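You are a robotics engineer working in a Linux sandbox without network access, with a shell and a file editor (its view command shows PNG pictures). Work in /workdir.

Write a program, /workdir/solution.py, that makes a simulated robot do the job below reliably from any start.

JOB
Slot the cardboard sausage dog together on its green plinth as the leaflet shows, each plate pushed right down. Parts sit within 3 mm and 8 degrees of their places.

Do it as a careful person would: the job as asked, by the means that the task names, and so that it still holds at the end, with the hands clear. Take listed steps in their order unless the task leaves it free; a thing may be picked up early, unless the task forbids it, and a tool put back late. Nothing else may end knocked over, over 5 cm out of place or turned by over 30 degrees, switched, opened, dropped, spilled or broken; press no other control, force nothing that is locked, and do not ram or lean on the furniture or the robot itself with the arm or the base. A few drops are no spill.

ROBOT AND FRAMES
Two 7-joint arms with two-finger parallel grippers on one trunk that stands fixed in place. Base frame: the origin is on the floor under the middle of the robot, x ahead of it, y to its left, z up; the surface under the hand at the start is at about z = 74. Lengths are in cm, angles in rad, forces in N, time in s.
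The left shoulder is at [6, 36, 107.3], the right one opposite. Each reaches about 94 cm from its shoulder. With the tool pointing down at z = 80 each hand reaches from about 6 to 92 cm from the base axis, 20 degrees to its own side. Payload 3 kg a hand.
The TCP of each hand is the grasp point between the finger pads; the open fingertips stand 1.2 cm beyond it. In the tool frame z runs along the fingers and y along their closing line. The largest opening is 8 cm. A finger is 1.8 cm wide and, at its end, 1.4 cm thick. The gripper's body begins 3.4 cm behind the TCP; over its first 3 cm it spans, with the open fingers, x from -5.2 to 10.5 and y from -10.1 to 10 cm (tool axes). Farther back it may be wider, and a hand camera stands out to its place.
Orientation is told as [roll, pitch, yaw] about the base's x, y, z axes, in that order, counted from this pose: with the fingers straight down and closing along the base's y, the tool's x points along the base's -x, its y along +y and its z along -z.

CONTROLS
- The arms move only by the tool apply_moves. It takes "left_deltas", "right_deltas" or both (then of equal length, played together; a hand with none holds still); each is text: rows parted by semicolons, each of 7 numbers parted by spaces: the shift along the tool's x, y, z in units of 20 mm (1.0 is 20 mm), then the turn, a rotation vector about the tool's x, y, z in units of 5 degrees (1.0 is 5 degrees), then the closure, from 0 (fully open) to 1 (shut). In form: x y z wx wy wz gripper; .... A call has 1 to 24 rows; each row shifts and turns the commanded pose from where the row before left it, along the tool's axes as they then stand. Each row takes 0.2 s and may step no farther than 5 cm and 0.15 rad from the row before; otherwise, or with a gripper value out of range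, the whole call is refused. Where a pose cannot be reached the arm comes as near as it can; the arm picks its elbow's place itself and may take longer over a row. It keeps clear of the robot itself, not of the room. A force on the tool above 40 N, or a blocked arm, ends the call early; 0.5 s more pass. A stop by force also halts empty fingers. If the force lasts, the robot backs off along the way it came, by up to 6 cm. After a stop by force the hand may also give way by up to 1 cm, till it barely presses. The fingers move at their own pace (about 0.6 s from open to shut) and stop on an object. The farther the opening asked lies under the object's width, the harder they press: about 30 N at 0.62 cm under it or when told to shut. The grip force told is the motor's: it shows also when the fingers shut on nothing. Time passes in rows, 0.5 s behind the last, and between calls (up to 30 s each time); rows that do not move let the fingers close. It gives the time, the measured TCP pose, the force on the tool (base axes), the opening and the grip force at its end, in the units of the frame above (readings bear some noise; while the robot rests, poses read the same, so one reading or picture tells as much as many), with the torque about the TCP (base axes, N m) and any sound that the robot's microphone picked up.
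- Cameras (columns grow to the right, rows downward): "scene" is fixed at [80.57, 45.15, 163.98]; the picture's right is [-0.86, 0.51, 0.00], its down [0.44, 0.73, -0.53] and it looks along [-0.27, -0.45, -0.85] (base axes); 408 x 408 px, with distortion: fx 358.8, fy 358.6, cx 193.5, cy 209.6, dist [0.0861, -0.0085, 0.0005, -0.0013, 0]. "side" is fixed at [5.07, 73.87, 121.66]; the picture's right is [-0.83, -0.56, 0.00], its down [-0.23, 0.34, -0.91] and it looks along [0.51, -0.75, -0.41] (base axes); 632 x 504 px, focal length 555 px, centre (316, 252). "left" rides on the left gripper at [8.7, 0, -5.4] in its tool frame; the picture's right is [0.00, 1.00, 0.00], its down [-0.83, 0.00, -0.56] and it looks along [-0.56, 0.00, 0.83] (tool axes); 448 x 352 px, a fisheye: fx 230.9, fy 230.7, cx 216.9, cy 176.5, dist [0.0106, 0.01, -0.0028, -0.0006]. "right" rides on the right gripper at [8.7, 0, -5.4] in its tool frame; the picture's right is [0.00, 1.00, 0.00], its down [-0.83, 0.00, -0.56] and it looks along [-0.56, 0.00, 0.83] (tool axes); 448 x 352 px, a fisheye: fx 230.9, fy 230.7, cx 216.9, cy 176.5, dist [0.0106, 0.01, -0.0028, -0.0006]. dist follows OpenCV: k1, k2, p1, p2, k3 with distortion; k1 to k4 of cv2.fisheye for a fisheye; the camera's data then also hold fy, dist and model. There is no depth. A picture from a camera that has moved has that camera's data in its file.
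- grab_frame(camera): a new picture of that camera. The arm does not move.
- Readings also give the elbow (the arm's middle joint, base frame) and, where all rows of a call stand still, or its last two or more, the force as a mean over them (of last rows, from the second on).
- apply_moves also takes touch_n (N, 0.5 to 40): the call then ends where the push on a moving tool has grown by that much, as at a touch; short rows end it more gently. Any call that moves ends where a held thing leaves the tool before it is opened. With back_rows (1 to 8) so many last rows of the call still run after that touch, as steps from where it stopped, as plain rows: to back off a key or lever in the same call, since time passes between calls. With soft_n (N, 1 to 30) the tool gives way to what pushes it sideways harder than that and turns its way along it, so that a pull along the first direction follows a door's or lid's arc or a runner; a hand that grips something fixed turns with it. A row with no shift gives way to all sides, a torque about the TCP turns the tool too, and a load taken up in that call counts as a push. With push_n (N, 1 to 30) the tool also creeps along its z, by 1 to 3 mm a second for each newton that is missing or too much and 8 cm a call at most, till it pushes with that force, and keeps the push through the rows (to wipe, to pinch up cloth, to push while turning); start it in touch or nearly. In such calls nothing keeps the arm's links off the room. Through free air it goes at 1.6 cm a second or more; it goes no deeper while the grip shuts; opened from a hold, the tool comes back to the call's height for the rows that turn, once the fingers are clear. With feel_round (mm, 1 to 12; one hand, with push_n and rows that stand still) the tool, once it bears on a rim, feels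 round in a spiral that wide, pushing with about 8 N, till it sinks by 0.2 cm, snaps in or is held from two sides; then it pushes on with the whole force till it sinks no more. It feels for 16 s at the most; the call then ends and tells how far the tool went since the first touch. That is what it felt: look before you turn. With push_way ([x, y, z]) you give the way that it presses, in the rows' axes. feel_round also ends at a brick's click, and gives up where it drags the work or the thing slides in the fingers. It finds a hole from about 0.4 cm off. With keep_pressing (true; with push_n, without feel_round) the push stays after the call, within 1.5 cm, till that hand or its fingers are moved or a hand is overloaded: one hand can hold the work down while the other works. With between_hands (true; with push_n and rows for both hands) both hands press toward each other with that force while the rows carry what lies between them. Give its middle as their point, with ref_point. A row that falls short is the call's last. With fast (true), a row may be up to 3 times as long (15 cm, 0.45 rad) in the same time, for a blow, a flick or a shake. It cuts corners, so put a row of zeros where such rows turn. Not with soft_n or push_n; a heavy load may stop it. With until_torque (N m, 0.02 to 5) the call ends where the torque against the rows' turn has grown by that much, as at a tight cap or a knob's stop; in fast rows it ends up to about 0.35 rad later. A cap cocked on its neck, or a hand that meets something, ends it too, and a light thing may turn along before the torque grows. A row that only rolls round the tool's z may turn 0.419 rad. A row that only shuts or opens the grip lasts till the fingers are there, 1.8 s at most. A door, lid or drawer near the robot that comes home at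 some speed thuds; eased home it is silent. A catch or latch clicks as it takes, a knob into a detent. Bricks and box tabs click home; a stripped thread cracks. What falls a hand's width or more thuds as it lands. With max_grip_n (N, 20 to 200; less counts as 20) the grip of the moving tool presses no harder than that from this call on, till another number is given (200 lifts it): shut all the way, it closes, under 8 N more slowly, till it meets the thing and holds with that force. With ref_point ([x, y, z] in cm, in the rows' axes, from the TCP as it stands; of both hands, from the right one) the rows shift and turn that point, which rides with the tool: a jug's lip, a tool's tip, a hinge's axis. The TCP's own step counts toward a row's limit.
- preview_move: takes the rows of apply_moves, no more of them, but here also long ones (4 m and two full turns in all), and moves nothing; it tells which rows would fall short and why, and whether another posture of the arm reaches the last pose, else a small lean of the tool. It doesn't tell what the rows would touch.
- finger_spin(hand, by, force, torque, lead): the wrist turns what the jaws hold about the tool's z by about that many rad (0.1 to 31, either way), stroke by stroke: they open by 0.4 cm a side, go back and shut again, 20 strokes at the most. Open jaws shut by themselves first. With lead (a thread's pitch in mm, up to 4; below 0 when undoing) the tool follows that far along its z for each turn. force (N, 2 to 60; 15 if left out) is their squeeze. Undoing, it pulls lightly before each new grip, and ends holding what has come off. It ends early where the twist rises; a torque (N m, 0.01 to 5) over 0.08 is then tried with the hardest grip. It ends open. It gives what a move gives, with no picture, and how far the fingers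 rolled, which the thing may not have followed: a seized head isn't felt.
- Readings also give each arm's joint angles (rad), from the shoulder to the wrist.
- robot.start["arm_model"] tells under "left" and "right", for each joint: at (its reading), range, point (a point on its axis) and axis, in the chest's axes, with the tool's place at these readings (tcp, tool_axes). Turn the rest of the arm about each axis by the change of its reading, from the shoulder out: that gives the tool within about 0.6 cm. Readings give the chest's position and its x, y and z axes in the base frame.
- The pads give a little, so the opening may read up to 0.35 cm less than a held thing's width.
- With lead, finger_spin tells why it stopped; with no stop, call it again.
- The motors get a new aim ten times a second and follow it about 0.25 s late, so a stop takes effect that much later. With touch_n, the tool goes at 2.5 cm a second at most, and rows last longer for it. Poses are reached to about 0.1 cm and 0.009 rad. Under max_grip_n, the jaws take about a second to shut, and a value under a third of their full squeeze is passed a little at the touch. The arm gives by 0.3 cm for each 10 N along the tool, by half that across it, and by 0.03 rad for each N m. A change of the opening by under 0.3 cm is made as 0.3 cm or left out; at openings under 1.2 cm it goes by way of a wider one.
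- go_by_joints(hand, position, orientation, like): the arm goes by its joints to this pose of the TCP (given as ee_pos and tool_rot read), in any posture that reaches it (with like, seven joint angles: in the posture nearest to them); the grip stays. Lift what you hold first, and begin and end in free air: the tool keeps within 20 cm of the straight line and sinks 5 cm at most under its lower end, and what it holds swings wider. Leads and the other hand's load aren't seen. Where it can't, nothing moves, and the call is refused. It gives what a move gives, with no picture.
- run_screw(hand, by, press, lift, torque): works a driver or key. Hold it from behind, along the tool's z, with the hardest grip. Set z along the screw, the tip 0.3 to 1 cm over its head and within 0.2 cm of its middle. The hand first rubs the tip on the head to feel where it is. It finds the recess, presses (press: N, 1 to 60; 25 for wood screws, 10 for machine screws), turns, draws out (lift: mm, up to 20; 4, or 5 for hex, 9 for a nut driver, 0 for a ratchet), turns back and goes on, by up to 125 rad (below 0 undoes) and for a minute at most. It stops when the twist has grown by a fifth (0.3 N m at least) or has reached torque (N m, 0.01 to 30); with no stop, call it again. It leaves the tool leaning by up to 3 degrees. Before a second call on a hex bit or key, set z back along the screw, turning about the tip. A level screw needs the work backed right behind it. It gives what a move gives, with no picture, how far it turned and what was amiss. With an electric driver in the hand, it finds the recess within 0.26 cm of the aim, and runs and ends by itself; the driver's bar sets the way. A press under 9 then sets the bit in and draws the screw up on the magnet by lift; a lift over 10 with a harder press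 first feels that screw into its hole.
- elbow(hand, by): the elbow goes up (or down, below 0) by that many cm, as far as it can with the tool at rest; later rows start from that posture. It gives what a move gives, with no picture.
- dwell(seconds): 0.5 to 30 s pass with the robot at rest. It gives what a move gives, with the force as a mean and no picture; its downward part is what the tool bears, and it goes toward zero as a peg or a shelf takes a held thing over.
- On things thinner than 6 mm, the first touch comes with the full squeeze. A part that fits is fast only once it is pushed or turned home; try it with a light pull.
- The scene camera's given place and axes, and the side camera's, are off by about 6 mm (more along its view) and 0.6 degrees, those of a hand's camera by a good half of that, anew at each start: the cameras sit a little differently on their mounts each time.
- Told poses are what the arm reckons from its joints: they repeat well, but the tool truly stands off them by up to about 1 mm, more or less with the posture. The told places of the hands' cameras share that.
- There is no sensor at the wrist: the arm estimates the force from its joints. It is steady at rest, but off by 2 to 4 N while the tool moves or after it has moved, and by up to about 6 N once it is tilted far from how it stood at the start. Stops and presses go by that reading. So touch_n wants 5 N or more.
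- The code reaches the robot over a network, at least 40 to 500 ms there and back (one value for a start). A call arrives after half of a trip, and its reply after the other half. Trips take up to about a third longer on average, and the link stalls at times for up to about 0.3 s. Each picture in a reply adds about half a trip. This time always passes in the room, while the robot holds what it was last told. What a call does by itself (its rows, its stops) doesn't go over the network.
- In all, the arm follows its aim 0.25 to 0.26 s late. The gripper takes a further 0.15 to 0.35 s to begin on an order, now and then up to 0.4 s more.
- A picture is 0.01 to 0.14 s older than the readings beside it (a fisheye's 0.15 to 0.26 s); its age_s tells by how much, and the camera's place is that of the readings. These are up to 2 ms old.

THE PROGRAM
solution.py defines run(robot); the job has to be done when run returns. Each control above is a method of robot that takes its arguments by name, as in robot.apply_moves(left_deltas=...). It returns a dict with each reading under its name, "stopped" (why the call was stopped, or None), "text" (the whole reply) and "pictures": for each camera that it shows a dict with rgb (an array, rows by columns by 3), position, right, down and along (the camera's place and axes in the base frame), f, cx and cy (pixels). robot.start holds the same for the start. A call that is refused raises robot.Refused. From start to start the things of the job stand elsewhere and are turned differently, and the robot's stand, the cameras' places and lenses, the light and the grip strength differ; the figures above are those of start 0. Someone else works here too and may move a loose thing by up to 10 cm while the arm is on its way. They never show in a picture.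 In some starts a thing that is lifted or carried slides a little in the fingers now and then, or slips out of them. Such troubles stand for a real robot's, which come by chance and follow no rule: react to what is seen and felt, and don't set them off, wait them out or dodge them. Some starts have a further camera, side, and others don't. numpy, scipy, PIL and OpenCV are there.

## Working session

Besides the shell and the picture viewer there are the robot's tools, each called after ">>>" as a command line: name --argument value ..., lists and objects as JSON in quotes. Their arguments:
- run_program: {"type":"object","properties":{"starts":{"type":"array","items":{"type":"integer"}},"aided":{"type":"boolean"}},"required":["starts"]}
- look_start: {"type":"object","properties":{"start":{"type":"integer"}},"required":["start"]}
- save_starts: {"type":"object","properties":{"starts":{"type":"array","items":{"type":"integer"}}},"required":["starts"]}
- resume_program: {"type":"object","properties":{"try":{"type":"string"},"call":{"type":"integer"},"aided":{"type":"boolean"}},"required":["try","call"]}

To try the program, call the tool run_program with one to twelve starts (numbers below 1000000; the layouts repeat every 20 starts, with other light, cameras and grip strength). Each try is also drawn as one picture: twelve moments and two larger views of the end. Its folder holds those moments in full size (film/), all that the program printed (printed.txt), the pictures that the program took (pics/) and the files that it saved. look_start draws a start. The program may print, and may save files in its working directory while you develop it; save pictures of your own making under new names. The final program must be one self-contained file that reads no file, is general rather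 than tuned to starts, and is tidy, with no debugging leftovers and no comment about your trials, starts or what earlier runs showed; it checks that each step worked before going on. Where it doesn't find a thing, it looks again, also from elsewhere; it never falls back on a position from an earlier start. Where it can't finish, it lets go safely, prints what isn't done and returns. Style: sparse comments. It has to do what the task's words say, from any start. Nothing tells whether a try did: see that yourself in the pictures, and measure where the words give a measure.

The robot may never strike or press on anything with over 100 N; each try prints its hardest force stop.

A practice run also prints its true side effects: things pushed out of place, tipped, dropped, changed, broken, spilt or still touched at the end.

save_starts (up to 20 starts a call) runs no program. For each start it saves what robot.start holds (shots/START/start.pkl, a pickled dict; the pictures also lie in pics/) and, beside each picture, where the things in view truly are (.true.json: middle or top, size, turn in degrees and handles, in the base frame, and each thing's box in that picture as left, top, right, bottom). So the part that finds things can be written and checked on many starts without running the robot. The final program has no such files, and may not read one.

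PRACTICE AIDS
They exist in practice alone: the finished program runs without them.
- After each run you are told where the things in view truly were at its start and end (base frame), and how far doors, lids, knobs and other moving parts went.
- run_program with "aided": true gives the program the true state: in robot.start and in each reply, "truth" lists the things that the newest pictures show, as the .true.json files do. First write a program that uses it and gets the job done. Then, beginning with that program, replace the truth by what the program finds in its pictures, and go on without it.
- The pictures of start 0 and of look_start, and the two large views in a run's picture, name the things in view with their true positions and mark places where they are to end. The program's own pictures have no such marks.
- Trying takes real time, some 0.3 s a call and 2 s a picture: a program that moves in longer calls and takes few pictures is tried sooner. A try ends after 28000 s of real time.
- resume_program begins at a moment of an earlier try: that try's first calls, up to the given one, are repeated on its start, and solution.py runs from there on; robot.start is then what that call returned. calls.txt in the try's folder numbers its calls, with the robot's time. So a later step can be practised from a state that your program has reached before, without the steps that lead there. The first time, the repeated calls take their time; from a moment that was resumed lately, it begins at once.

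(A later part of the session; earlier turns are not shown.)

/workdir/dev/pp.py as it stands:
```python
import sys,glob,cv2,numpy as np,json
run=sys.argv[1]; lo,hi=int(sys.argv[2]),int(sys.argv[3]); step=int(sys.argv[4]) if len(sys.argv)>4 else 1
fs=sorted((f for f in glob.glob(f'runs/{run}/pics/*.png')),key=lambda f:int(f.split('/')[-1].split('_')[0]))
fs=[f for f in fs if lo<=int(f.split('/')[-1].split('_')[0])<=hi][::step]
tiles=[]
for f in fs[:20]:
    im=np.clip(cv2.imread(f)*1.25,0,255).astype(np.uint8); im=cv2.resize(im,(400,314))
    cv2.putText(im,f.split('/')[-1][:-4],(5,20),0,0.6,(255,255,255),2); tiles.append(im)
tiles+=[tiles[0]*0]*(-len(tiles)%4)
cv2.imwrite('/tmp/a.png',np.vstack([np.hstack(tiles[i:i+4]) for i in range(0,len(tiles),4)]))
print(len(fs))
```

```bash
cd /workdir && python3 dev/pp.py 047_start603 40 330; sed -n 1290,1366p solution.py; grep -n "def offsets" -B25 -A14 solution.py
```

```text
37

    def look_again(self, place):
        """Looks at a place where something went wrong, and all over if that leaves a plate missing."""
        if place is not None:
            views = self.views_round(self.nearest(place), place)
            for board in self.boards:
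                if shown(views, board, self.plates) > 60:
                    self.follow(views, board)
            self.review(views, place)
        for arm, (ahead, out) in product(self.arms, ((0, 8), (-14, 10), (0, 28), (-14, 28))):
            if self.missing:
                spot = self.plinth.p + (ahead, arm.sign * out, 0)
                self.review(self.views_round(arm, spot), spot)

    def sits(self, part, seat):
        error = inv(self.target(seat)) @ part.T
        if part.shape is not BODY and error[0, 0] < 0:
            error = error @ FLIP
        shifts = carry(error, part.shape.hull) - part.shape.hull
        return np.linalg.norm(shifts, axis=1).max() < 0.6 and abs(shifts[:, 1].mean()) < 0.3

    def check(self, views, seat):
        """Tells whether the views show a plate in its seat."""
        part = self.dog[seat]
        copy, others = Part(part.shape, self.target(seat)), [p for p in self.plates if p is not part]
        seen = fit(views, [copy], (0.15, 0.3, 0.15, 0.03, 0.05, 0.03), others, (4, 2, 1.5), copy.T @ pose((0, 3, 0)))
        return seen > 0.45 and self.sits(copy, seat)

    def views_of(self, arm, tool):
        """Two views, one from either side, of what lies under a tool pose."""
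        ahead = max(heading(tool) + np.pi / 2, heading(tool) - np.pi / 2, key=lambda a: np.cos(a + 0.4 * arm.sign))
        p = carry(flat((*tool[:2, 3], self.floor + 11.7), ahead), (-3, 0, 0))
        return [self.view_from(arm, arm.within_reach(tool_down(p, ahead + arm.sign * yaw))) for yaw in (0.6, -0.6)]

    # ------------------------------------------------------------ handling

    def draw_out(self, arm, part, *way):
        """Lifts a plate; rocking it keeps it from wedging in a groove and lifting the rack."""
        self.waiting.remove(part)
        arm.load, part.sunk = part, 0
        arm.go(*way, stride=0.6)
        start, swing = arm.aim, 0.005 if part.shape is BODY else 0.018
        arm.go(*(raised(turned(start, swing * (-1) ** k), 0.18 * k) for k in range(7) for _ in range(3)),
               raised(start, 1.5), raised(start, 2.2), raised(start, 3))

    def take(self, arm, part):
        """Takes a plate that stands upright."""
        shape = part.shape
        self.make_way(arm, part.p)
        grip = grip_of(shape)
        if shape is not BODY and np.cos(heading(part.T @ grip) + 0.9 * arm.sign) < 0:
            part.T = part.T @ FLIP
        arm.closure = 0.75
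        views = self.views_of(arm, part.T @ grip)
        seen = fit(views, [part], (0.3, 0.1, 0.3, 0.015, 0.04, 0.003), self.plates, frame=part.T @ pose((0, 0.5, 0)))
        if seen < 0.55:
            self.waiting.remove(part)
            raise Trouble(f'the {shape.name} is not where it stood', part.p)
        goal = levelled(part.T) @ grip
        arm.go(raised(goal, arm.aim[2, 3] - goal[2, 3]))
        arm.go(raised(goal, 3), goal, stride=1.5)
        arm.settle(goal)
        arm.shut_on(part, 0.25, 0.6, max_grip_n=200)
        part.held = inv(grip)
        part.held[[0, 2], 3] = (inv(arm.T) @ levelled(part.T))[[0, 2], 3]
        self.draw_out(arm, part)

    def sink(self, arm, seat, target, start):
        """Lowers the held plate from a height above its seat; gives the height at which it ends."""
        held = arm.load.held
        first, *rest = (target @ T @ inv(held) for T in seat.way_in(start))
        if arm.move(first, stride=0.5, touch_n=8):
            arm.settle(first, held[:3, 3])
            arm.move(*rest, stride=0.4, touch_n=7)
        return (arm.T @ held - target)[2, 3]

    def insert(self, arm, seat):
941-        firm = kind == 'faces' or not aside or (shape in (LEG, BODY) and skew < 0.15)
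942-        for margin, lean in product((1.6, 0.9), leans):
943-            if np.ptp(y) + margin <= 8 and (lean < 0.3 or firm):
944-                tool = frame @ on_tips((0, (y.min() + y.max()) / 2, tip), 0, lean)
945-                how = 'edges' if lean and kind == 'sides' else kind
946-                flaws = (how == 'edges') + 2 * skew + 2 * abs(twist) + 4 * (1 + tool[2, 2])
947-                yield 0.15 * (depth + margin - abs(aside)) - flaws, how, tool, np.ptp(y) + margin
948-
949-
950-class Seat:
951-    """A plate's place on its host, and the heights above it at which the plate meets something on the way down.
952-
953-    It is caught at stops[0] if it is off along its width, at stops[1] if it is off through its thickness and at
954-    stops[2] if both. At release the fingers have to let go; they then press on it, aside from its middle.
955-    """
956-
957-    def __init__(self, shape, host, place, stops, release=0.0, aside=0.0):
958-        self.shape, self.host, self.place = shape, host, place
959-        self.stops, self.release, self.aside = stops, release, aside
960-        self.free = max(min(stops) - 0.5, release + 0.2)
961-
962-    def way_in(self, height):
963-        """The plate's poses on the way down from a height, relative to its place."""
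964-        return pose((0, height, 0)), pose((0, self.release or -0.3, 0))
965-
966:    def offsets(self, height):
967-        """What to try when the plate is caught at a height; nothing if it should not have met anything there."""
968-        near = [abs(height - stop) < 0.35 for stop in self.stops]
969-        ways = [way for way, hit in zip(((1, 0, 0), (0, 0, 1)), near) if hit or near[2]]
970-        return [step * np.array(way) for size in (0.12, 0.24) for way in ways for step in (size, -size)]
971-
972-
973-class Socket(Seat):
974-    """A leg's slot in the plinth. It has no lead-in, so the leg goes in corner first and is then set straight."""
975-
976-    def __init__(self, x):
977-        super().__init__(LEG, PLINTH, upright((x, 0, -1.0), -np.pi / 2), (1.0, 1.0, 1.6))
978-        self.free = 0.35
979-
980-    def way_in(self, height):
981-        corner = ((-0.4, 1.3, 0.2), (-0.4, 0.55, 0.2), (0.03, 0.55, 0.2), (0.12, 0.55, 0), (0.08, -0.3, 0))
982-        return [pose((x, y, 0)) @ about((2.8, 0, 0), -tilt * UP) for x, y, tilt in corner]
983-
984:    def offsets(self, height):
985-        return [np.array((0, 0, z)) for z in (0.12, -0.12, 0.24, -0.24) if height < 1.9]
986-
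987-
988-def crossing(shape, host, slot, release, aside=0.0):
989-    x, end, mouth = host.slots[slot]
990-    depth = shape.slots[0][1]
991-    return Seat(shape, host, pose((x, end - depth, 0), (0, -np.pi / 2, 0)),
992-                (depth, mouth - end, depth + mouth - end), release, aside)
993-
994-
995-SEATS = [
996-    Socket(-9.6),
997-    Socket(9.6),
998-    Seat(BODY, PLINTH, upright((0, 0, 2.8), 0), (2.0, 3.0, 5.0)),
```

View /tmp/a.png

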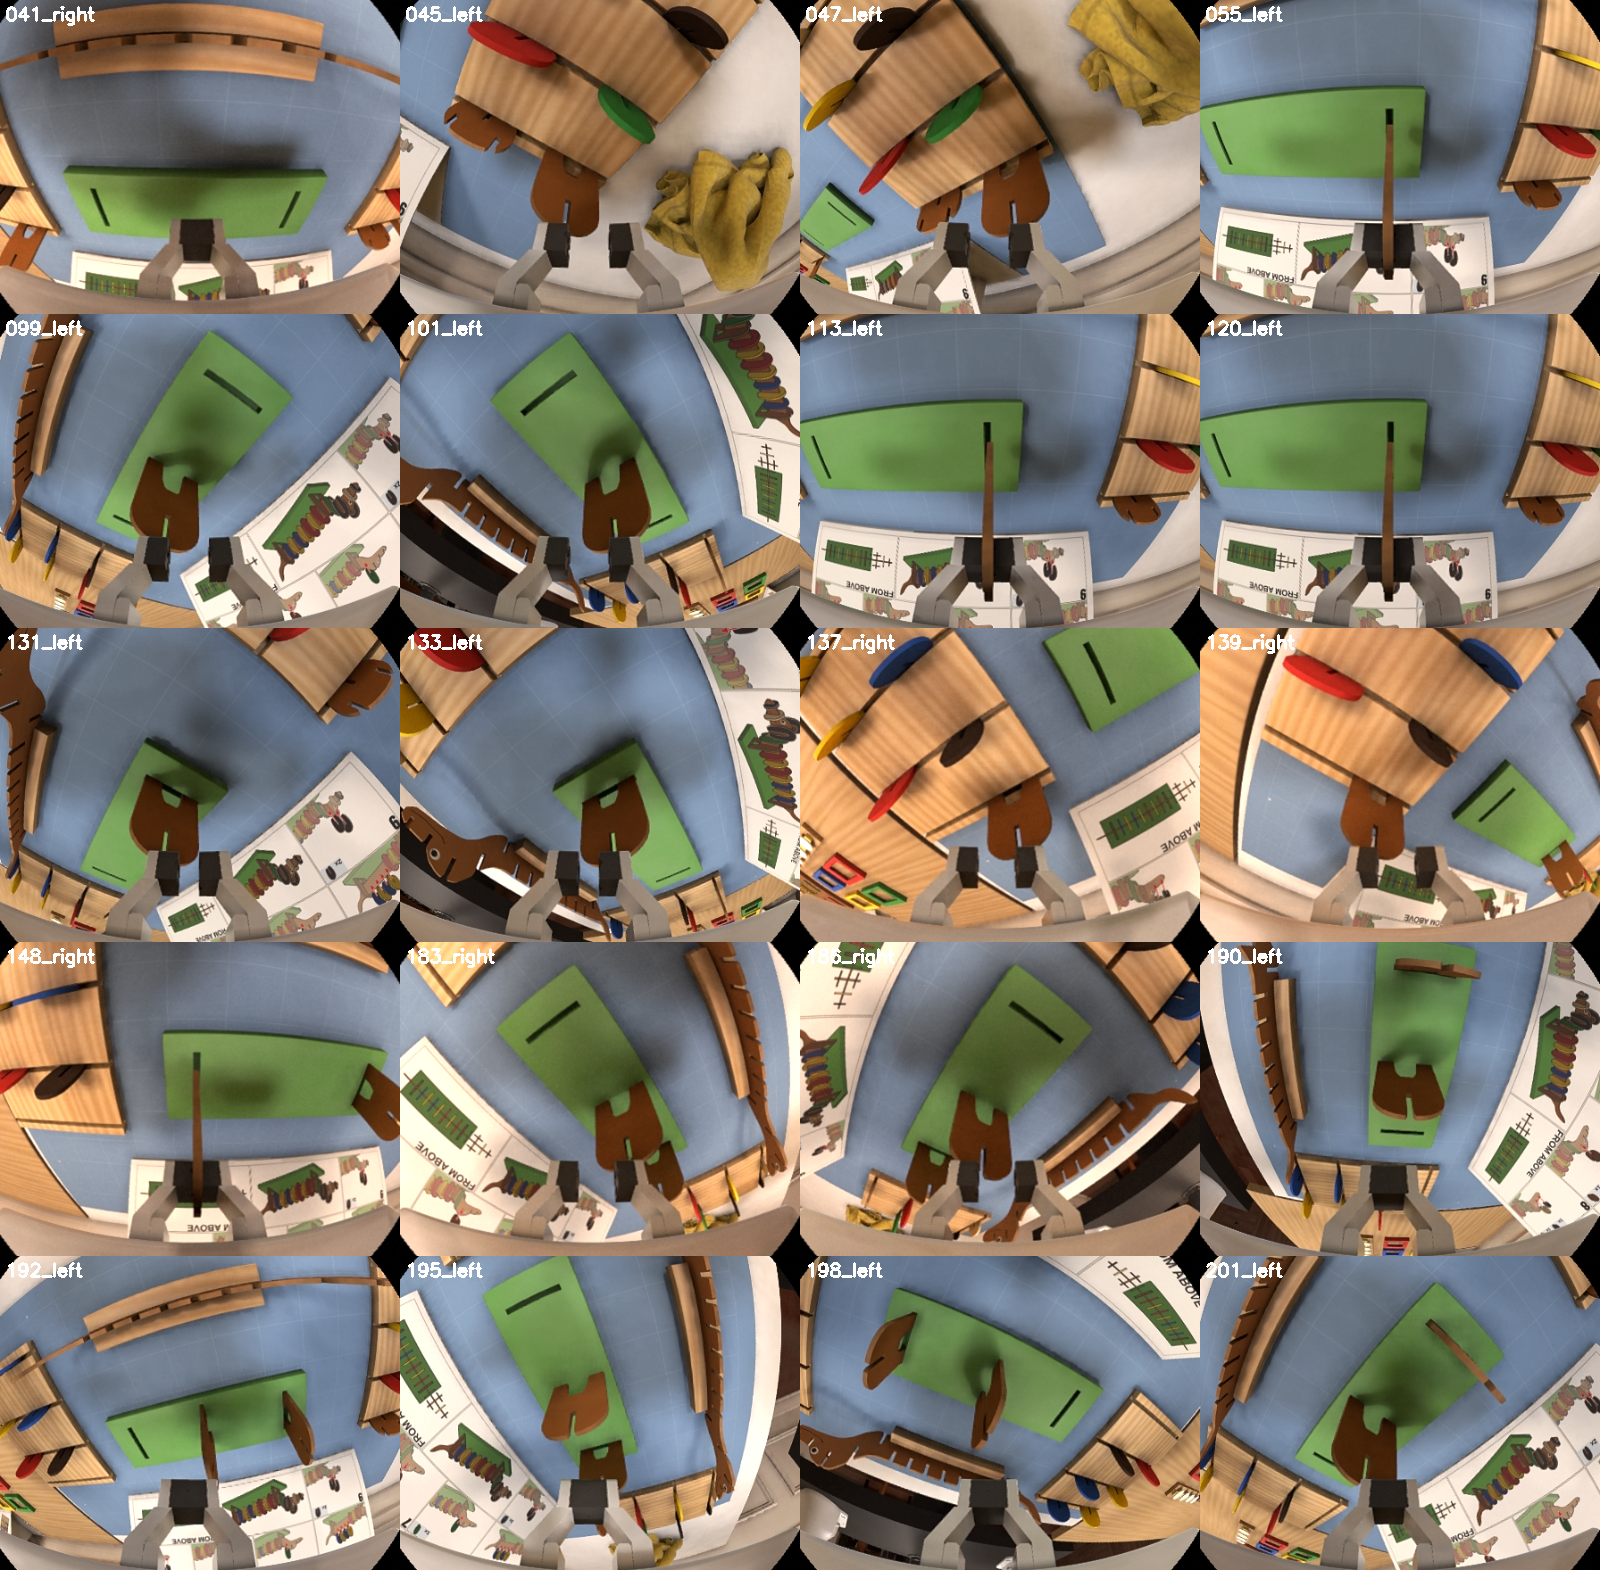

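```bash
cd /workdir; cat dev/t_full.py dev/mk.sh; cat dev/harness.py | head -90; grep -n "DBG" src/*.py | cut -c1-170; grep -n "def measure" -A40 solution.py; grep -n "^ATTEMPTS" solution.py
```

```text
def run(robot):
    J=begin(robot)
    if 'SETUP' in globals():
        CH['rng']=np.random.default_rng(int(abs(np.sum(robot.start['left_joint angles']))*1e4)+SEED); CH.update(SETUP)
    import builtins; g=globals(); g['print']=lambda *a,**k: None
    try:
        if 'BLOB' in g: J.recover(Trouble('resumed',g.get('PLACE')))
        r='DONE' if J.build() else 'GAVE UP'
        J.withdraw(); J.left.look()
    except BaseException as e:
        r=repr(e)[:150]; note('EXC',repr(e),'' if isinstance(e,Enough) else traceback.format_exc()[-900:]); checkpoint(J)
    builtins.print(r,len(J.dog),PX.n,round(PX.t),'drops',CH['n'])
    for t in PX.truth: note(t)
#!/bin/bash
cd /workdir; cat src/*.py > dev/lib.py; cat src/*.py "$@" > solution.py; python3 -c "import solution"

import pickle,time,base64,zlib,copyreg,io,traceback
np.set_printoptions(precision=2,suppress=True,linewidth=200)
SHAPES={s.name:s for s in (*KIT,PLINTH,HOLDER,RACK)}
class Proxy:
    def __init__(s,r,n=0): s.r=r; s.n=n; s.start=r.start; s.Refused=r.Refused; s.truth={}; s.t=0
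    def __getattr__(s,k):
        f=getattr(s.r,k)
        def g(**kw):
            s.n+=1; out=f(**kw); s.t=out.get('t',s.t)
            if out.get('truth'): s.truth=out['truth']
            if out.get('sound'): builtins.print('   SOUND',s.n,out['sound'],file=LOG,flush=True)
            return out
        return g
PX=None; VIEWS=[]; LOG=None
import builtins
def note(*a): builtins.print(f'[{PX.n} {PX.t:.0f}s]',*[round(x,2) if isinstance(x,float) else x for x in a],file=LOG,flush=True)
class Pk(pickle.Pickler):
    def persistent_id(s,o):
        if isinstance(o,(Plate,Board)): return o.name
        if isinstance(o,Proxy): return 'robot'
        if isinstance(o,Seat) and o in SEATS: return f'seat{SEATS.index(o)}'
        return None
    def reducer_override(s,o):
        if type(o).__name__ in('Job','Arm','Camera','Part','View'): return (Obj,(type(o).__name__,),o.__dict__)
        return NotImplemented
def Obj(n): return object.__new__(globals()[n])
class Up(pickle.Unpickler):
    def persistent_load(s,n): return PX if n=='robot' else SEATS[int(n[4:])] if n[:4]=='seat' else SHAPES[n]
    def find_class(s,m,n): return Obj if n=='Obj' else super().find_class(m,n)
def dump(o,name):
    import sys,types
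    m=sys.modules.setdefault(Obj.__module__,types.ModuleType(Obj.__module__)); m.Obj=Obj
    with open(name,'wb') as f: Pk(f).dump(o)
def checkpoint(J): dump((J,PX.n),f'ck_{PX.n:04d}.pkl'); note('checkpoint',len(J.dog)); until(J)
def until(J):
    if len(J.dog)>=globals().get('UNTIL',99): globals()['UNTIL']=99; raise Enough('until')
def restore(robot,blob):
    global PX,LOG
    LOG=open('log.txt','w'); PX=Proxy(robot)
    if isinstance(blob,list):
        def off(b):
            J,n=Up(io.BytesIO(base64.b64decode(b[0]))).load()
            return sum(np.abs(a.T[:3,3]-robot.start[a.side+'_ee_pos']).sum()+np.abs(getattr(a,'joints',0)-np.array(robot.start[a.side+'_joint angles'])).sum() for a in J.arms)
        blob,globals()['UNTIL']=min(blob,key=off)
    J,PX.n=Up(io.BytesIO(base64.b64decode(blob))).load()
    for a in J.arms: a.read(robot.start)
    migrate(J)
    return J
def migrate(J):
    if 'mat' not in J.__dict__:
        J.racks=[]; J.tried=[]; J.dog_place=None; J.place_racks()
        for a in J.arms: a.posture=np.array([0.25,0,0.09,2.2,0,0.95,0.3])
    for a in J.arms: a.robot=PX
def begin(robot):
    global PX,LOG
    if 'BLOB' in globals(): return restore(robot,BLOB)
    LOG=open('log.txt','w'); PX=Proxy(robot); return Job(PX)
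_look=Arm.look
def look(arm):
    v=_look(arm)
    dump(dict(pic={**v.picture,'rgb':None},rgb=zlib.compress(np.asarray(v.picture['rgb'],np.uint8).tobytes()),tool=v.tool,opening=v.opening,side=arm.side,truth=PX.truth,camera=v.camera),f'v_{PX.n:04d}.pkl')
    return v
Arm.look=look
def true_of(part,T=None):
    sh=part.shape
    if not PX.truth or sh is HOLDER: return None,None
    mid=(0,0,-.7) if sh is PLINTH else (*((sh.outline.min(0)+sh.outline.max(0))/2),0)
    c=carry(part.T if T is None else T,mid); ts=[t for t in PX.truth if sh.name in t['name']]
    if not ts: return None,None
    t=min(ts,key=lambda t:np.linalg.norm(t['centre']-c))
    return t,t['centre']-c
def truth(arm,part,label='  true-est'):
    t,d=true_of(part)
    if t: note(label,part.shape.name,d,'dyaw',round((t['yaw']-np.degrees(yaw_of(part.T))+90)%180-90,1),'tilt',t['tilt'])
def gap(arm,host,seat):
    t,d=true_of(arm.load,arm.T@arm.load.held); th,dh=true_of(host)
    if t and th: note('    held true-est',d,'tilt',t['tilt'],'minus host',d-dh)
def setback_seen(J,t):
    note('SETBACK',str(t)[:110],t.place); checkpoint(J)
    if 'chaos' not in str(t) and 'slipped' not in str(t): CH['extra']+=1
    if CH['extra']>CH['most']: raise Enough('stuck')
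class Enough(BaseException): pass
CH=dict(p={},n=0,max=0,armed=None,rng=None,extra=0,most=4)
_take=Job.take; _move=Arm.move; _shelve=Job.shelve
def take(J,arm,part):
    if CH['max']:
        if CH['n']>=CH['max'] and CH.get('stop'): raise Enough('all recovered')
        if CH['n']<CH['max'] and CH['rng'].random()<CH['p'].get(part.shape,CH['p'][None]): CH['armed']=(part,int(CH['rng'].integers(0,12)))
    _take(J,arm,part)
src/c_find.py:148:            note('   cand', best[i], T[:3, 3], T[:3, 2]) if len(out) < 7 else 0  # DBG
src/c_find.py:167:        note('   likely', evidence(views, part, others))  # DBG
src/c_find.py:179:        note('   fits', np.array([r[0] for r in ranked[-8:]]))  # DBG
src/d_arm.py:35:        self.force = np.array(reply[self.side + '_contact_force'])  # DBG
src/d_arm.py:90:        note('   preview', reply['text'][:130]) if 'short' in reply['text'] else 0  # DBG
src/d_arm.py:108:            note('   resync', self.side, self.p - self.aim[:3, 3])  # DBG
src/d_arm.py:118:        note('   joints', self.side, self.joints)  # DBG
src/d_arm.py:120:            note('unwind', self.side, self.joints)  # DBG
src/d_arm.py:125:            note('unwound', self.joints, self.stop, self.p)  # DBG
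src/d_arm.py:137:        self.settled = (_, error, turn_of(inv(self.T) @ goal))  # DBG
src/e_job.py:305:            note('cal', seen, arm.camera.mount, self.plinth.p)  # DBG
src/e_job.py:313:        note(len(self.waiting), 'parts', [s.name for s in self.missing])  # DBG
src/e_job.py:357:        note('  measure', host.shape.name, round(seen, 2), (inv(host.T) @ copy.T)[:3, 3], turn_of(inv(host.T) @ copy.T) * 57.3)  # DBG
src/e_job.py:391:        note('   follow', board.shape.name, np.array([o[0] for o in options]), (inv(board.T) @ T)[:3, 3], turn_of(inv(board.T) @ T) * 57.3)  # DBG
src/e_job.py:403:        note('   present?', part.shape.name, seen) if seen < 0.55 else 0  # DBG
src/e_job.py:423:                note('found', shape.name, part.centre, part.T[:3, 1], part.T[:3, 2])  # DBG
src/e_job.py:424:                truth(None, part)  # DBG
src/e_job.py:456:        error = inv(self.target(seat)) @ copy.T  # DBG
src/e_job.py:457:        note('  check', part.shape.name, seen, carry(error, (0, 3, 0)) - (0, 3, 0), turn_of(error) * 57.3)  # DBG
src/e_job.py:486:        before = part.T  # DBG
src/e_job.py:488:        note('take', arm.side, shape.name, round(seen, 2), (inv(before) @ part.T)[:3, 3], turn_of(inv(before) @ part.T) * 57.3)  # DBG
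src/e_job.py:489:        truth(arm, part)  # DBG
src/e_job.py:508:            gap(arm, self.host(seat), seat)  # DBG
src/e_job.py:510:        note('    sink', round((arm.T @ held - target)[2, 3], 2), 'of', seat.release, seat.stops, arm.force)  # DBG
src/e_job.py:548:        note('  press', round(arm.p[2] - top[2, 3], 2), arm.force)  # DBG
src/e_job.py:555:        truth(arm, self.dog[seat], '  final')  # DBG
src/e_job.py:596:        note('room', round(self.gap_to_racks(before), 2), back, shift, np.degrees(yaw), round(self.gap_to_racks(best), 2))  # DBG
src/e_job.py:614:        note('  touch', arm.p[2] - goal[2, 3])  # DBG
src/e_job.py:675:        note('   options', len(options), 'ways', len(ways))  # DBG
src/e_job.py:702:            note('  righting', (foot - arm.p) @ jaw)  # DBG
src/e_job.py:710:        note('  grip', arm.side, part.shape.name, kind, tool[:3, 3], tool[:3, 2], heading(tool), opening, shift)  # DBG
src/e_job.py:717:        note('  down', (inv(tool) @ arm.T)[2, 3], arm.stop)  # DBG
src/e_job.py:725:        note('  shut', arm.opening)  # DBG
src/e_job.py:787:        note('nudge', arm.side, part.shape.name, 'drag' * drags, part.centre, shift, start[:3, 3], start[:3, 2], heading(start))  # DBG
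src/e_job.py:795:        note('  nudged', touched, rise, arm.p - path[-1][:3, 3], arm.stop, arm.force)  # DBG
src/e_job.py:818:        note('  slid', arm.force, arm.opening)  # DBG
src/e_job.py:823:        truth(None, self.dog[SPINE])  # DBG
src/e_job.py:854:                note('step aside', gain(before), gain(T), T[:3, 3] - plinth.p, np.degrees(yaw_of(T) - yaw_of(before)))  # DBG
src/e_job.py:916:        note('lay flat', spot, goal[:3, 2], heading(goal), options[0][0])  # DBG
src/e_job.py:947:            note('  handed', taker.opening, giver.opening, taker.force, giver.force)  # DBG
src/e_job.py:971:        note('rescue', arm.side, part.shape.name, evidence(views, copy, others), copy.centre, copy.T[:3, 1], copy.T[:3, 2])  # DBG
src/e_job.py:972:        truth(None, copy)  # DBG
src/e_job.py:1096:                    checkpoint(self)  # DBG
src/e_job.py:1102:                    checkpoint(self)  # DBG
src/e_job.py:1109:                note('BUG', traceback.format_exc()[-700:]) if trouble is not setback else 0  # DBG
src/e_job.py:1110:                setback_seen(self, trouble)  # DBG
1209:    def measure(self, view, seat, load):
1210-        """Refines the pose of a seat's host in a view from above it; tells whether it is there."""
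1211-        host, others = self.host(seat), [*self.plates, load]
1212-        copy = Part(host.shape, host.T)
1213-        others = [p for p in others if p and p is not host]
1214-        if isinstance(host.shape, Board):
1215-            copy.T = flat((*host.p[:2], self.floor + host.shape.size[2]), yaw_of(host.T))
1216-            seen = fit([view], [copy], (0.3, 0.3, 0.04, 0.001, 0.001, 0.03), others)
1217-        elif host.shape is BODY:
1218-            copy.T = upright((*host.p[:2], self.floor + 4.2), yaw_of(host.T))
1219-            seen = fit([view], [copy], (0.3, 0.04, 0.3, 0.004, 0.03, 0.002), others)
1220-        else:
1221-            seen = fit([view], [copy], (0.03, 0.02, 0.03, 0.01, 0.06, 0.015), others, frame=host.T @ pose((0, 2.2, 0)))
1222-        if seen > 0.35:
1223-            self.relocate(host, copy.T)
1224-        return seen > 0.35
1225-
1226-    def riders(self, board):
1227-        """The plates that stand in a board and move with it."""
1228-        standing = [p for p in self.waiting if not p.stray and board.carries(p.p)]
1229-        return [*self.dog.values(), *standing] if board is self.plinth else standing
1230-
1231-    def relocate(self, thing, T):
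1232-        change, base = T @ inv(thing.T), self.plinth if thing.shape is BODY else thing
1233-        for part in [base, *self.riders(base)] if base in self.boards else [thing]:
1234-            part.T = change @ part.T
1235-
1236-    def follow(self, views, board):
1237-        """Follows a board, and the plates in it, to where it is now."""
1238-        group = [board, *self.riders(board)[:3]]
1239-        others = [p for p in self.plates if p not in group]
1240-
1241-        def aligned(T):
1242-            return flat((*T[:2, 3], board.p[2]), yaw_of(board.T) + wrap(2 * (yaw_of(T) - yaw_of(board.T))) / 2)
1243-
1244-        def fitted(T, reaches):
1245-            copies = [Part(p.shape, T @ inv(board.T) @ p.T, p.sunk) for p in group]
1246-            seen = fit(views, copies, (0.6, 0.6, 0.01, 0.001, 0.001, 0.05), others, reaches)
1247-            return seen - 0.01 * len(reaches), copies[0].T
1248-
1249-        options = [fitted(board.T, (3, 2, 1.5)), fitted(board.T, (14, 10, 6, 3, 2, 1.5))]
1008:ATTEMPTS = 10
```

```bash
cd /workdir && printf '\nUNTIL=2\n' > /tmp/u.py && dev/mk.sh dev/harness.py dev/t_full.py /tmp/u.py && tail -3 solution.py
```

```text
    for t in PX.truth: note(t)

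UNTIL=2
```

>>> run_program --starts '[603]' --aided true

```text
start 603: the program ran to its end; ended at 287 s after 142 calls; force stops 0; side effects: none; picture: runs/048_start603/film.png
truly, at the start (base frame, cm): green plinth middle [63.6, 6.9, 75.3], turned -91.0 degrees; body plate middle [48.7, 9.4, 79.8], turned -91.0 degrees; leg plate middle [70.0, 42.2, 79.4], turned -91.0 degrees; leg plate middle [68.7, -15.8, 79.4], turned -91.0 degrees; red rib middle [62.4, 33.6, 78.2], turned -91.0 degrees; yellow rib middle [55.0, 33.8, 77.9], turned -91.0 degrees; red rib middle [61.1, -24.4, 78.2], turned -91.0 degrees; yellow rib middle [53.7, -24.2, 77.9], turned -91.0 degrees; blue rib middle [46.5, -15.3, 77.7], turned -91.0 degrees; yellow rib middle [46.3, -24.1, 77.9], turned -91.0 degrees; blue rib middle [53.9, -15.4, 77.7], turned -91.0 degrees; green collar middle [62.6, 42.4, 78.4], turned -91.0 degrees; head plate middle [69.8, 33.4, 77.7], turned -91.0 degrees; muzzle plate middle [47.6, 33.9, 77.0], turned -91.0 degrees; nose plate middle [47.8, 42.7, 76.5], turned -91.0 degrees; ear plate middle [55.2, 42.6, 78.2], turned -91.0 degrees
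truly, at the end (base frame, cm): green plinth middle [63.4, 6.0, 75.3], turned -91.0 degrees; body plate middle [48.7, 9.4, 79.8], turned -91.0 degrees; leg plate middle [63.5, 15.5, 79.4], turned -1.0 degrees; leg plate middle [63.1, -3.6, 79.4], turned 179.0 degrees; red rib middle [62.5, 33.6, 78.2], turned -91.0 degrees; yellow rib middle [55.1, 33.8, 77.9], turned -91.0 degrees; red rib middle [61.1, -24.4, 78.2], turned -91.0 degrees; yellow rib middle [53.7, -24.2, 77.9], turned -91.0 degrees; blue rib middle [46.5, -15.3, 77.7], turned -91.0 degrees; yellow rib middle [46.3, -24.0, 77.9], turned -91.0 degrees; blue rib middle [53.9, -15.4, 77.7], turned -91.0 degrees; green collar middle [62.7, 42.4, 78.4], turned -91.0 degrees; head plate middle [69.9, 33.4, 77.7], turned -91.0 degrees; muzzle plate middle [47.7, 33.9, 77.0], turned -91.0 degrees; nose plate middle [47.9, 42.7, 76.5], turned -91.0 degrees; ear plate middle [55.3, 42.6, 78.2], turned -91.0 degrees
Enough('until') 2 142 287 drops 0
```

```bash
cd /workdir && cp dev/clean_047.py solution.py; grep -v "joints\|^\[[0-9 s]*\] {" runs/048_start603/log.txt | cut -c1-190 | head -90
```

```text
[18 24s] cal 0.99 [ 0.28 -0.17  0.13  0.   -0.    0.  ] [63.61  6.95 76.  ]
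[33 48s] cal 1.0 [ 0.04 -0.2  -0.56  0.   -0.   -0.  ] [63.57  7.07 75.98]
[34 53s] 16 parts []
[34 53s] checkpoint 0
[38 65s] take left leg plate 0.94 [-0.04  0.07 -0.14] [ 1.07 -1.27 -0.06]
[38 65s]   true-est leg plate [-0.06 -0.04 -0.1 ] dyaw 0.1 tilt 0
[47 84s] SETBACK the leg plate slipped out of the fingers [63.74 16.69 86.56]
[47 84s] checkpoint 0
[57 103s]    follow plinth [0.9  0.87] [0.13 0.08 0.01] [0.   0.09 0.13]
[57 103s]    follow holder [0.86 0.83] [ 0.09  0.07 -0.02] [ 0.08 -0.   -0.13]
[57 103s]    likely 0.15
[57 103s]    cand 0.76 [64.09 11.61 76.08] [-0.09  0.02 -1.  ]
[57 103s]    fits [0.88 0.17 0.09 0.12 0.35 0.14 0.09 0.12]
[57 103s] found leg plate [63.9  11.74 76.25] [ 0.07 -1.   -0.02] [-0.04  0.01 -1.  ]
[57 103s]   true-est leg plate [-0.1   0.06 -0.05] dyaw -0.0 tilt 90
[61 120s] rescue left leg plate 0.78 [63.95 11.77 76.23] [ 0.07 -1.   -0.  ] [-0.05 -0.   -1.  ]
[61 120s]   true-est leg plate [-0.15  0.03 -0.03] dyaw -0.1 tilt 90
[61 120s]    options 372 ways 49
[62 120s]   grip left leg plate sides [63.85 11.76 77.15] [ 0.  0. -1.] -1.5 7.01 [0. 0. 0.]
[66 129s]   down -0.09 None
[67 131s]   shut 5.51
[78 157s]   handed 0.41 5.51 [ 1.  -2.2  3.2] [ 2.8  2.  -0.3]
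[85 175s]   touch -0.01
[93 190s] take left leg plate 0.94 [-0.02  0.09 -0.06] [-0.33 -0.12  0.04]
[93 190s]   true-est leg plate [-0.07  0.05 -0.06] dyaw 0.3 tilt 0
[103 210s]   measure plinth 1.0 [-0.02 -0.01  0.05] [0.   0.   0.02]
[105 214s]     held true-est [-0.01 -0.01 -0.08] tilt 11 minus host [ 0.03  0.05 -0.05]
[106 217s]     sink 0.02 of 0.0 (1.0, 1.0, 1.6) [-0.3  2.2  2.3]
[106 217s] room 4.91 0.0 -1.0 0.0 5.91
[110 226s]   measure plinth 0.99 [ 0.02 -0.11 -0.01] [-0.    0.01 -0.  ]
[113 231s]     held true-est [-0.02 -0.03 -0.08] tilt 11 minus host [ 0.01 -0.09 -0.07]
[114 234s]     sink 0.04 of 0.0 (1.0, 1.0, 1.6) [-0.2  2.5  1.8]
[121 244s]   check leg plate 0.76 [0.11 0.12 0.01] [0.16 0.22 0.02]
[121 244s] checkpoint 1
[126 254s] take right leg plate 0.98 [0.04 0.02 0.16] [-1.12 -0.6   0.1 ]
[126 254s]   true-est leg plate [ 0.01 -0.15 -0.01] dyaw 0.1 tilt 0
[133 271s]   measure plinth 0.98 [-0.15 -0.19 -0.02] [-0.   -0.01  0.26]
[134 273s]     held true-est [ 0.02 -0.08  0.02] tilt 12 minus host [-0.04  0.    0.02]
[135 276s]     sink 0.05 of 0.0 (1.0, 1.0, 1.6) [ 0.6 -2.5  4.9]
[142 287s]   check leg plate 0.75 [0.14 0.11 0.  ] [-0.53 -0.29 -0.24]
[142 287s] checkpoint 2
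[142 287s] EXC Enough('until') 
[142 287s] checkpoint 2
```

```bash
cd /workdir; cmp solution.py runs/047_start601/solution.py && echo same; grep -n "open(\|pickle\|truth\|DBG\|note(" solution.py; sed -n 1,25p solution.py; python3 dev/pp.py 047_start624 0 50
```

```text
same
"""Slots the cardboard sausage dog together on its plinth. Lengths in cm, angles in rad."""
from contextlib import suppress
from itertools import combinations, product

import cv2
import numpy as np
from scipy.ndimage import gaussian_filter1d
from scipy.optimize import least_squares
from scipy.spatial import cKDTree
from scipy.spatial.transform import Rotation

UP = np.array([0.0, 0.0, 1.0])
THICK = 0.4
SLOT = 0.46
TIP = 1.25


class Trouble(Exception):
    """A step that did not work, and the place that needs another look."""

    def __init__(self, message, place=None):
        super().__init__(message)
        self.place = place


24
```

View /tmp/a.png

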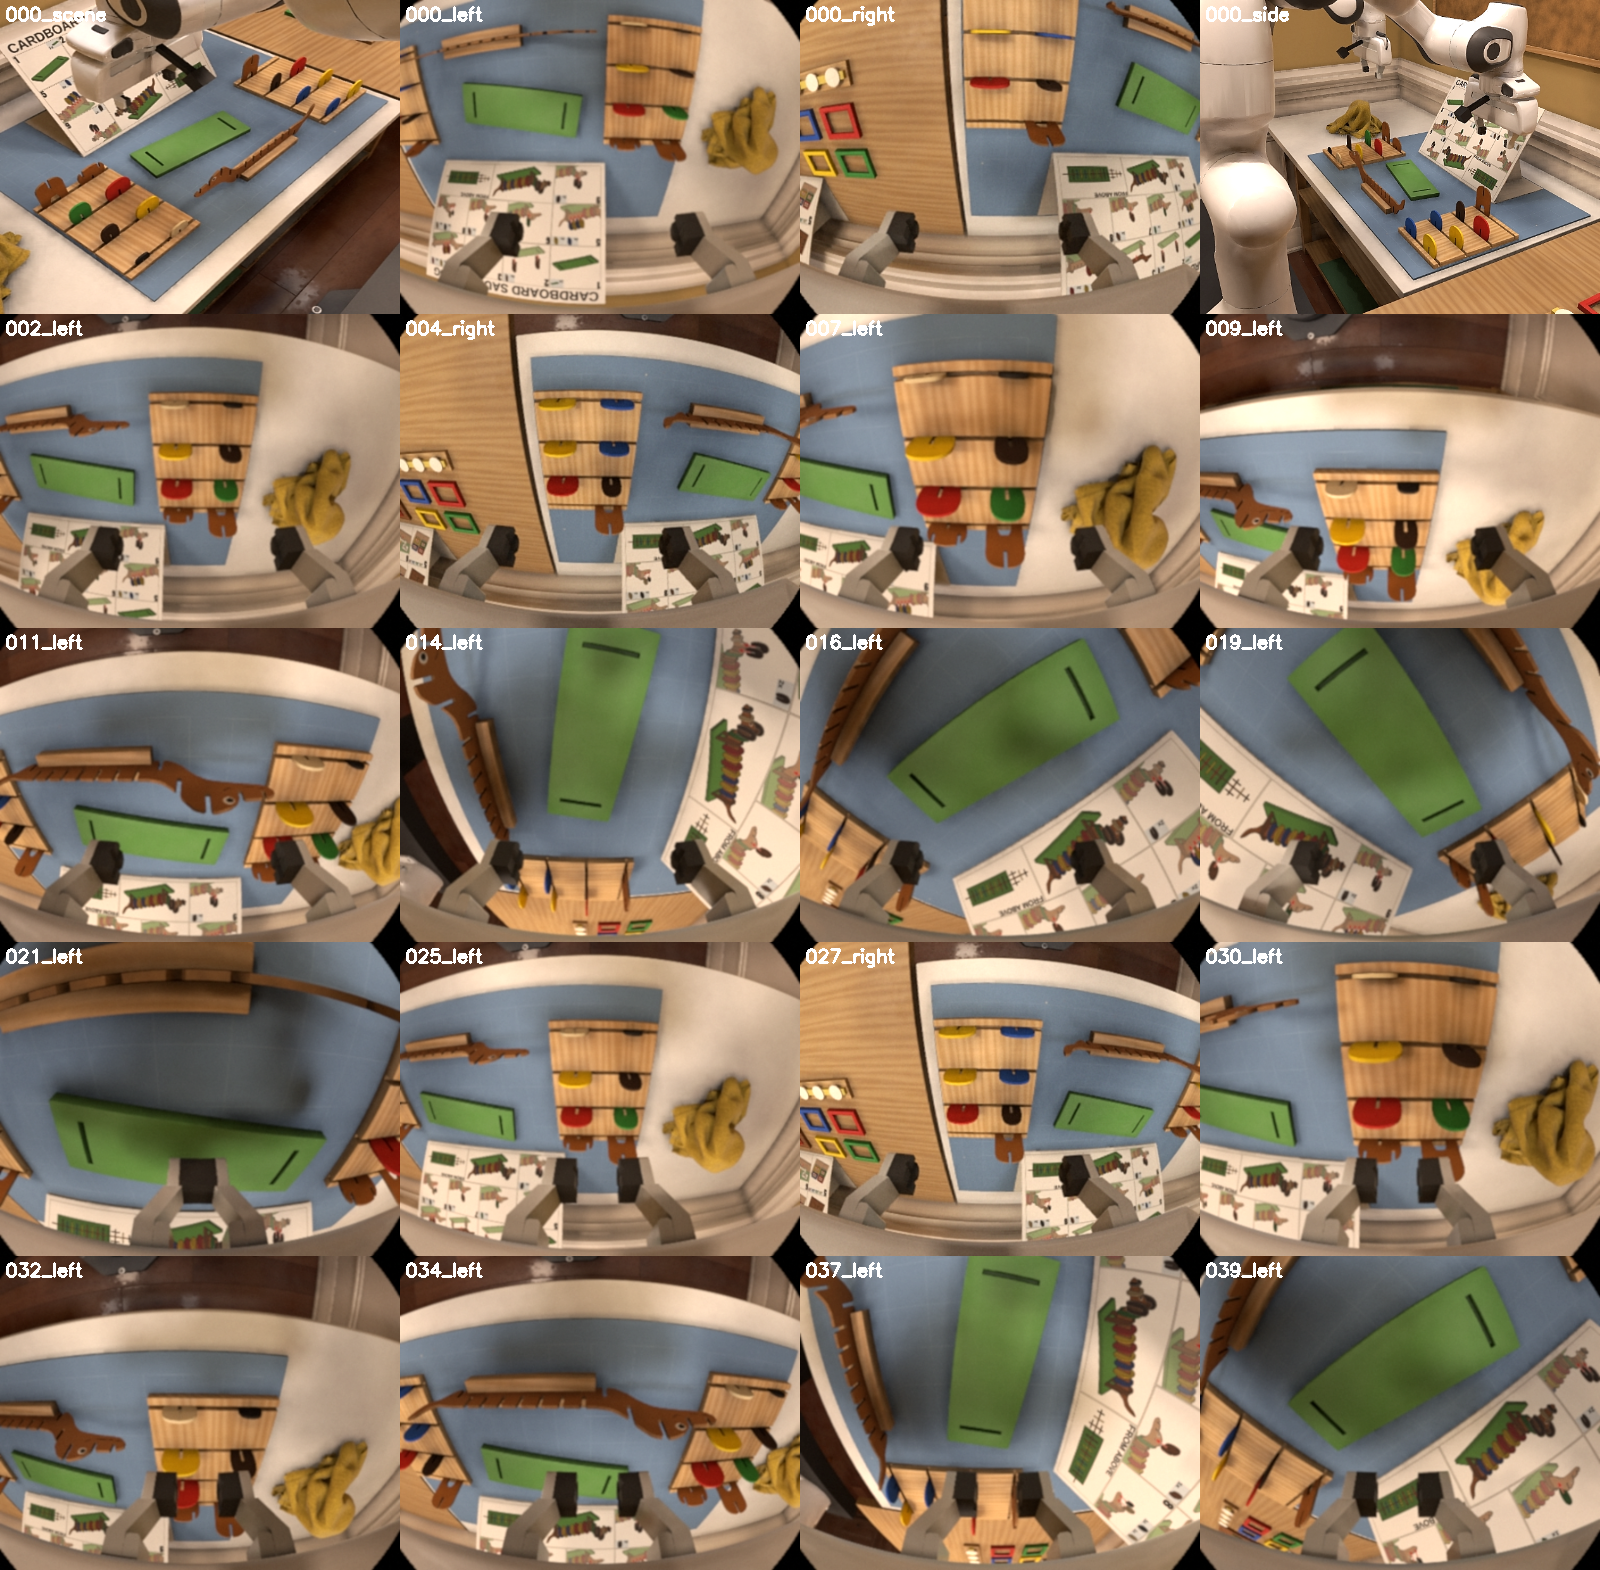

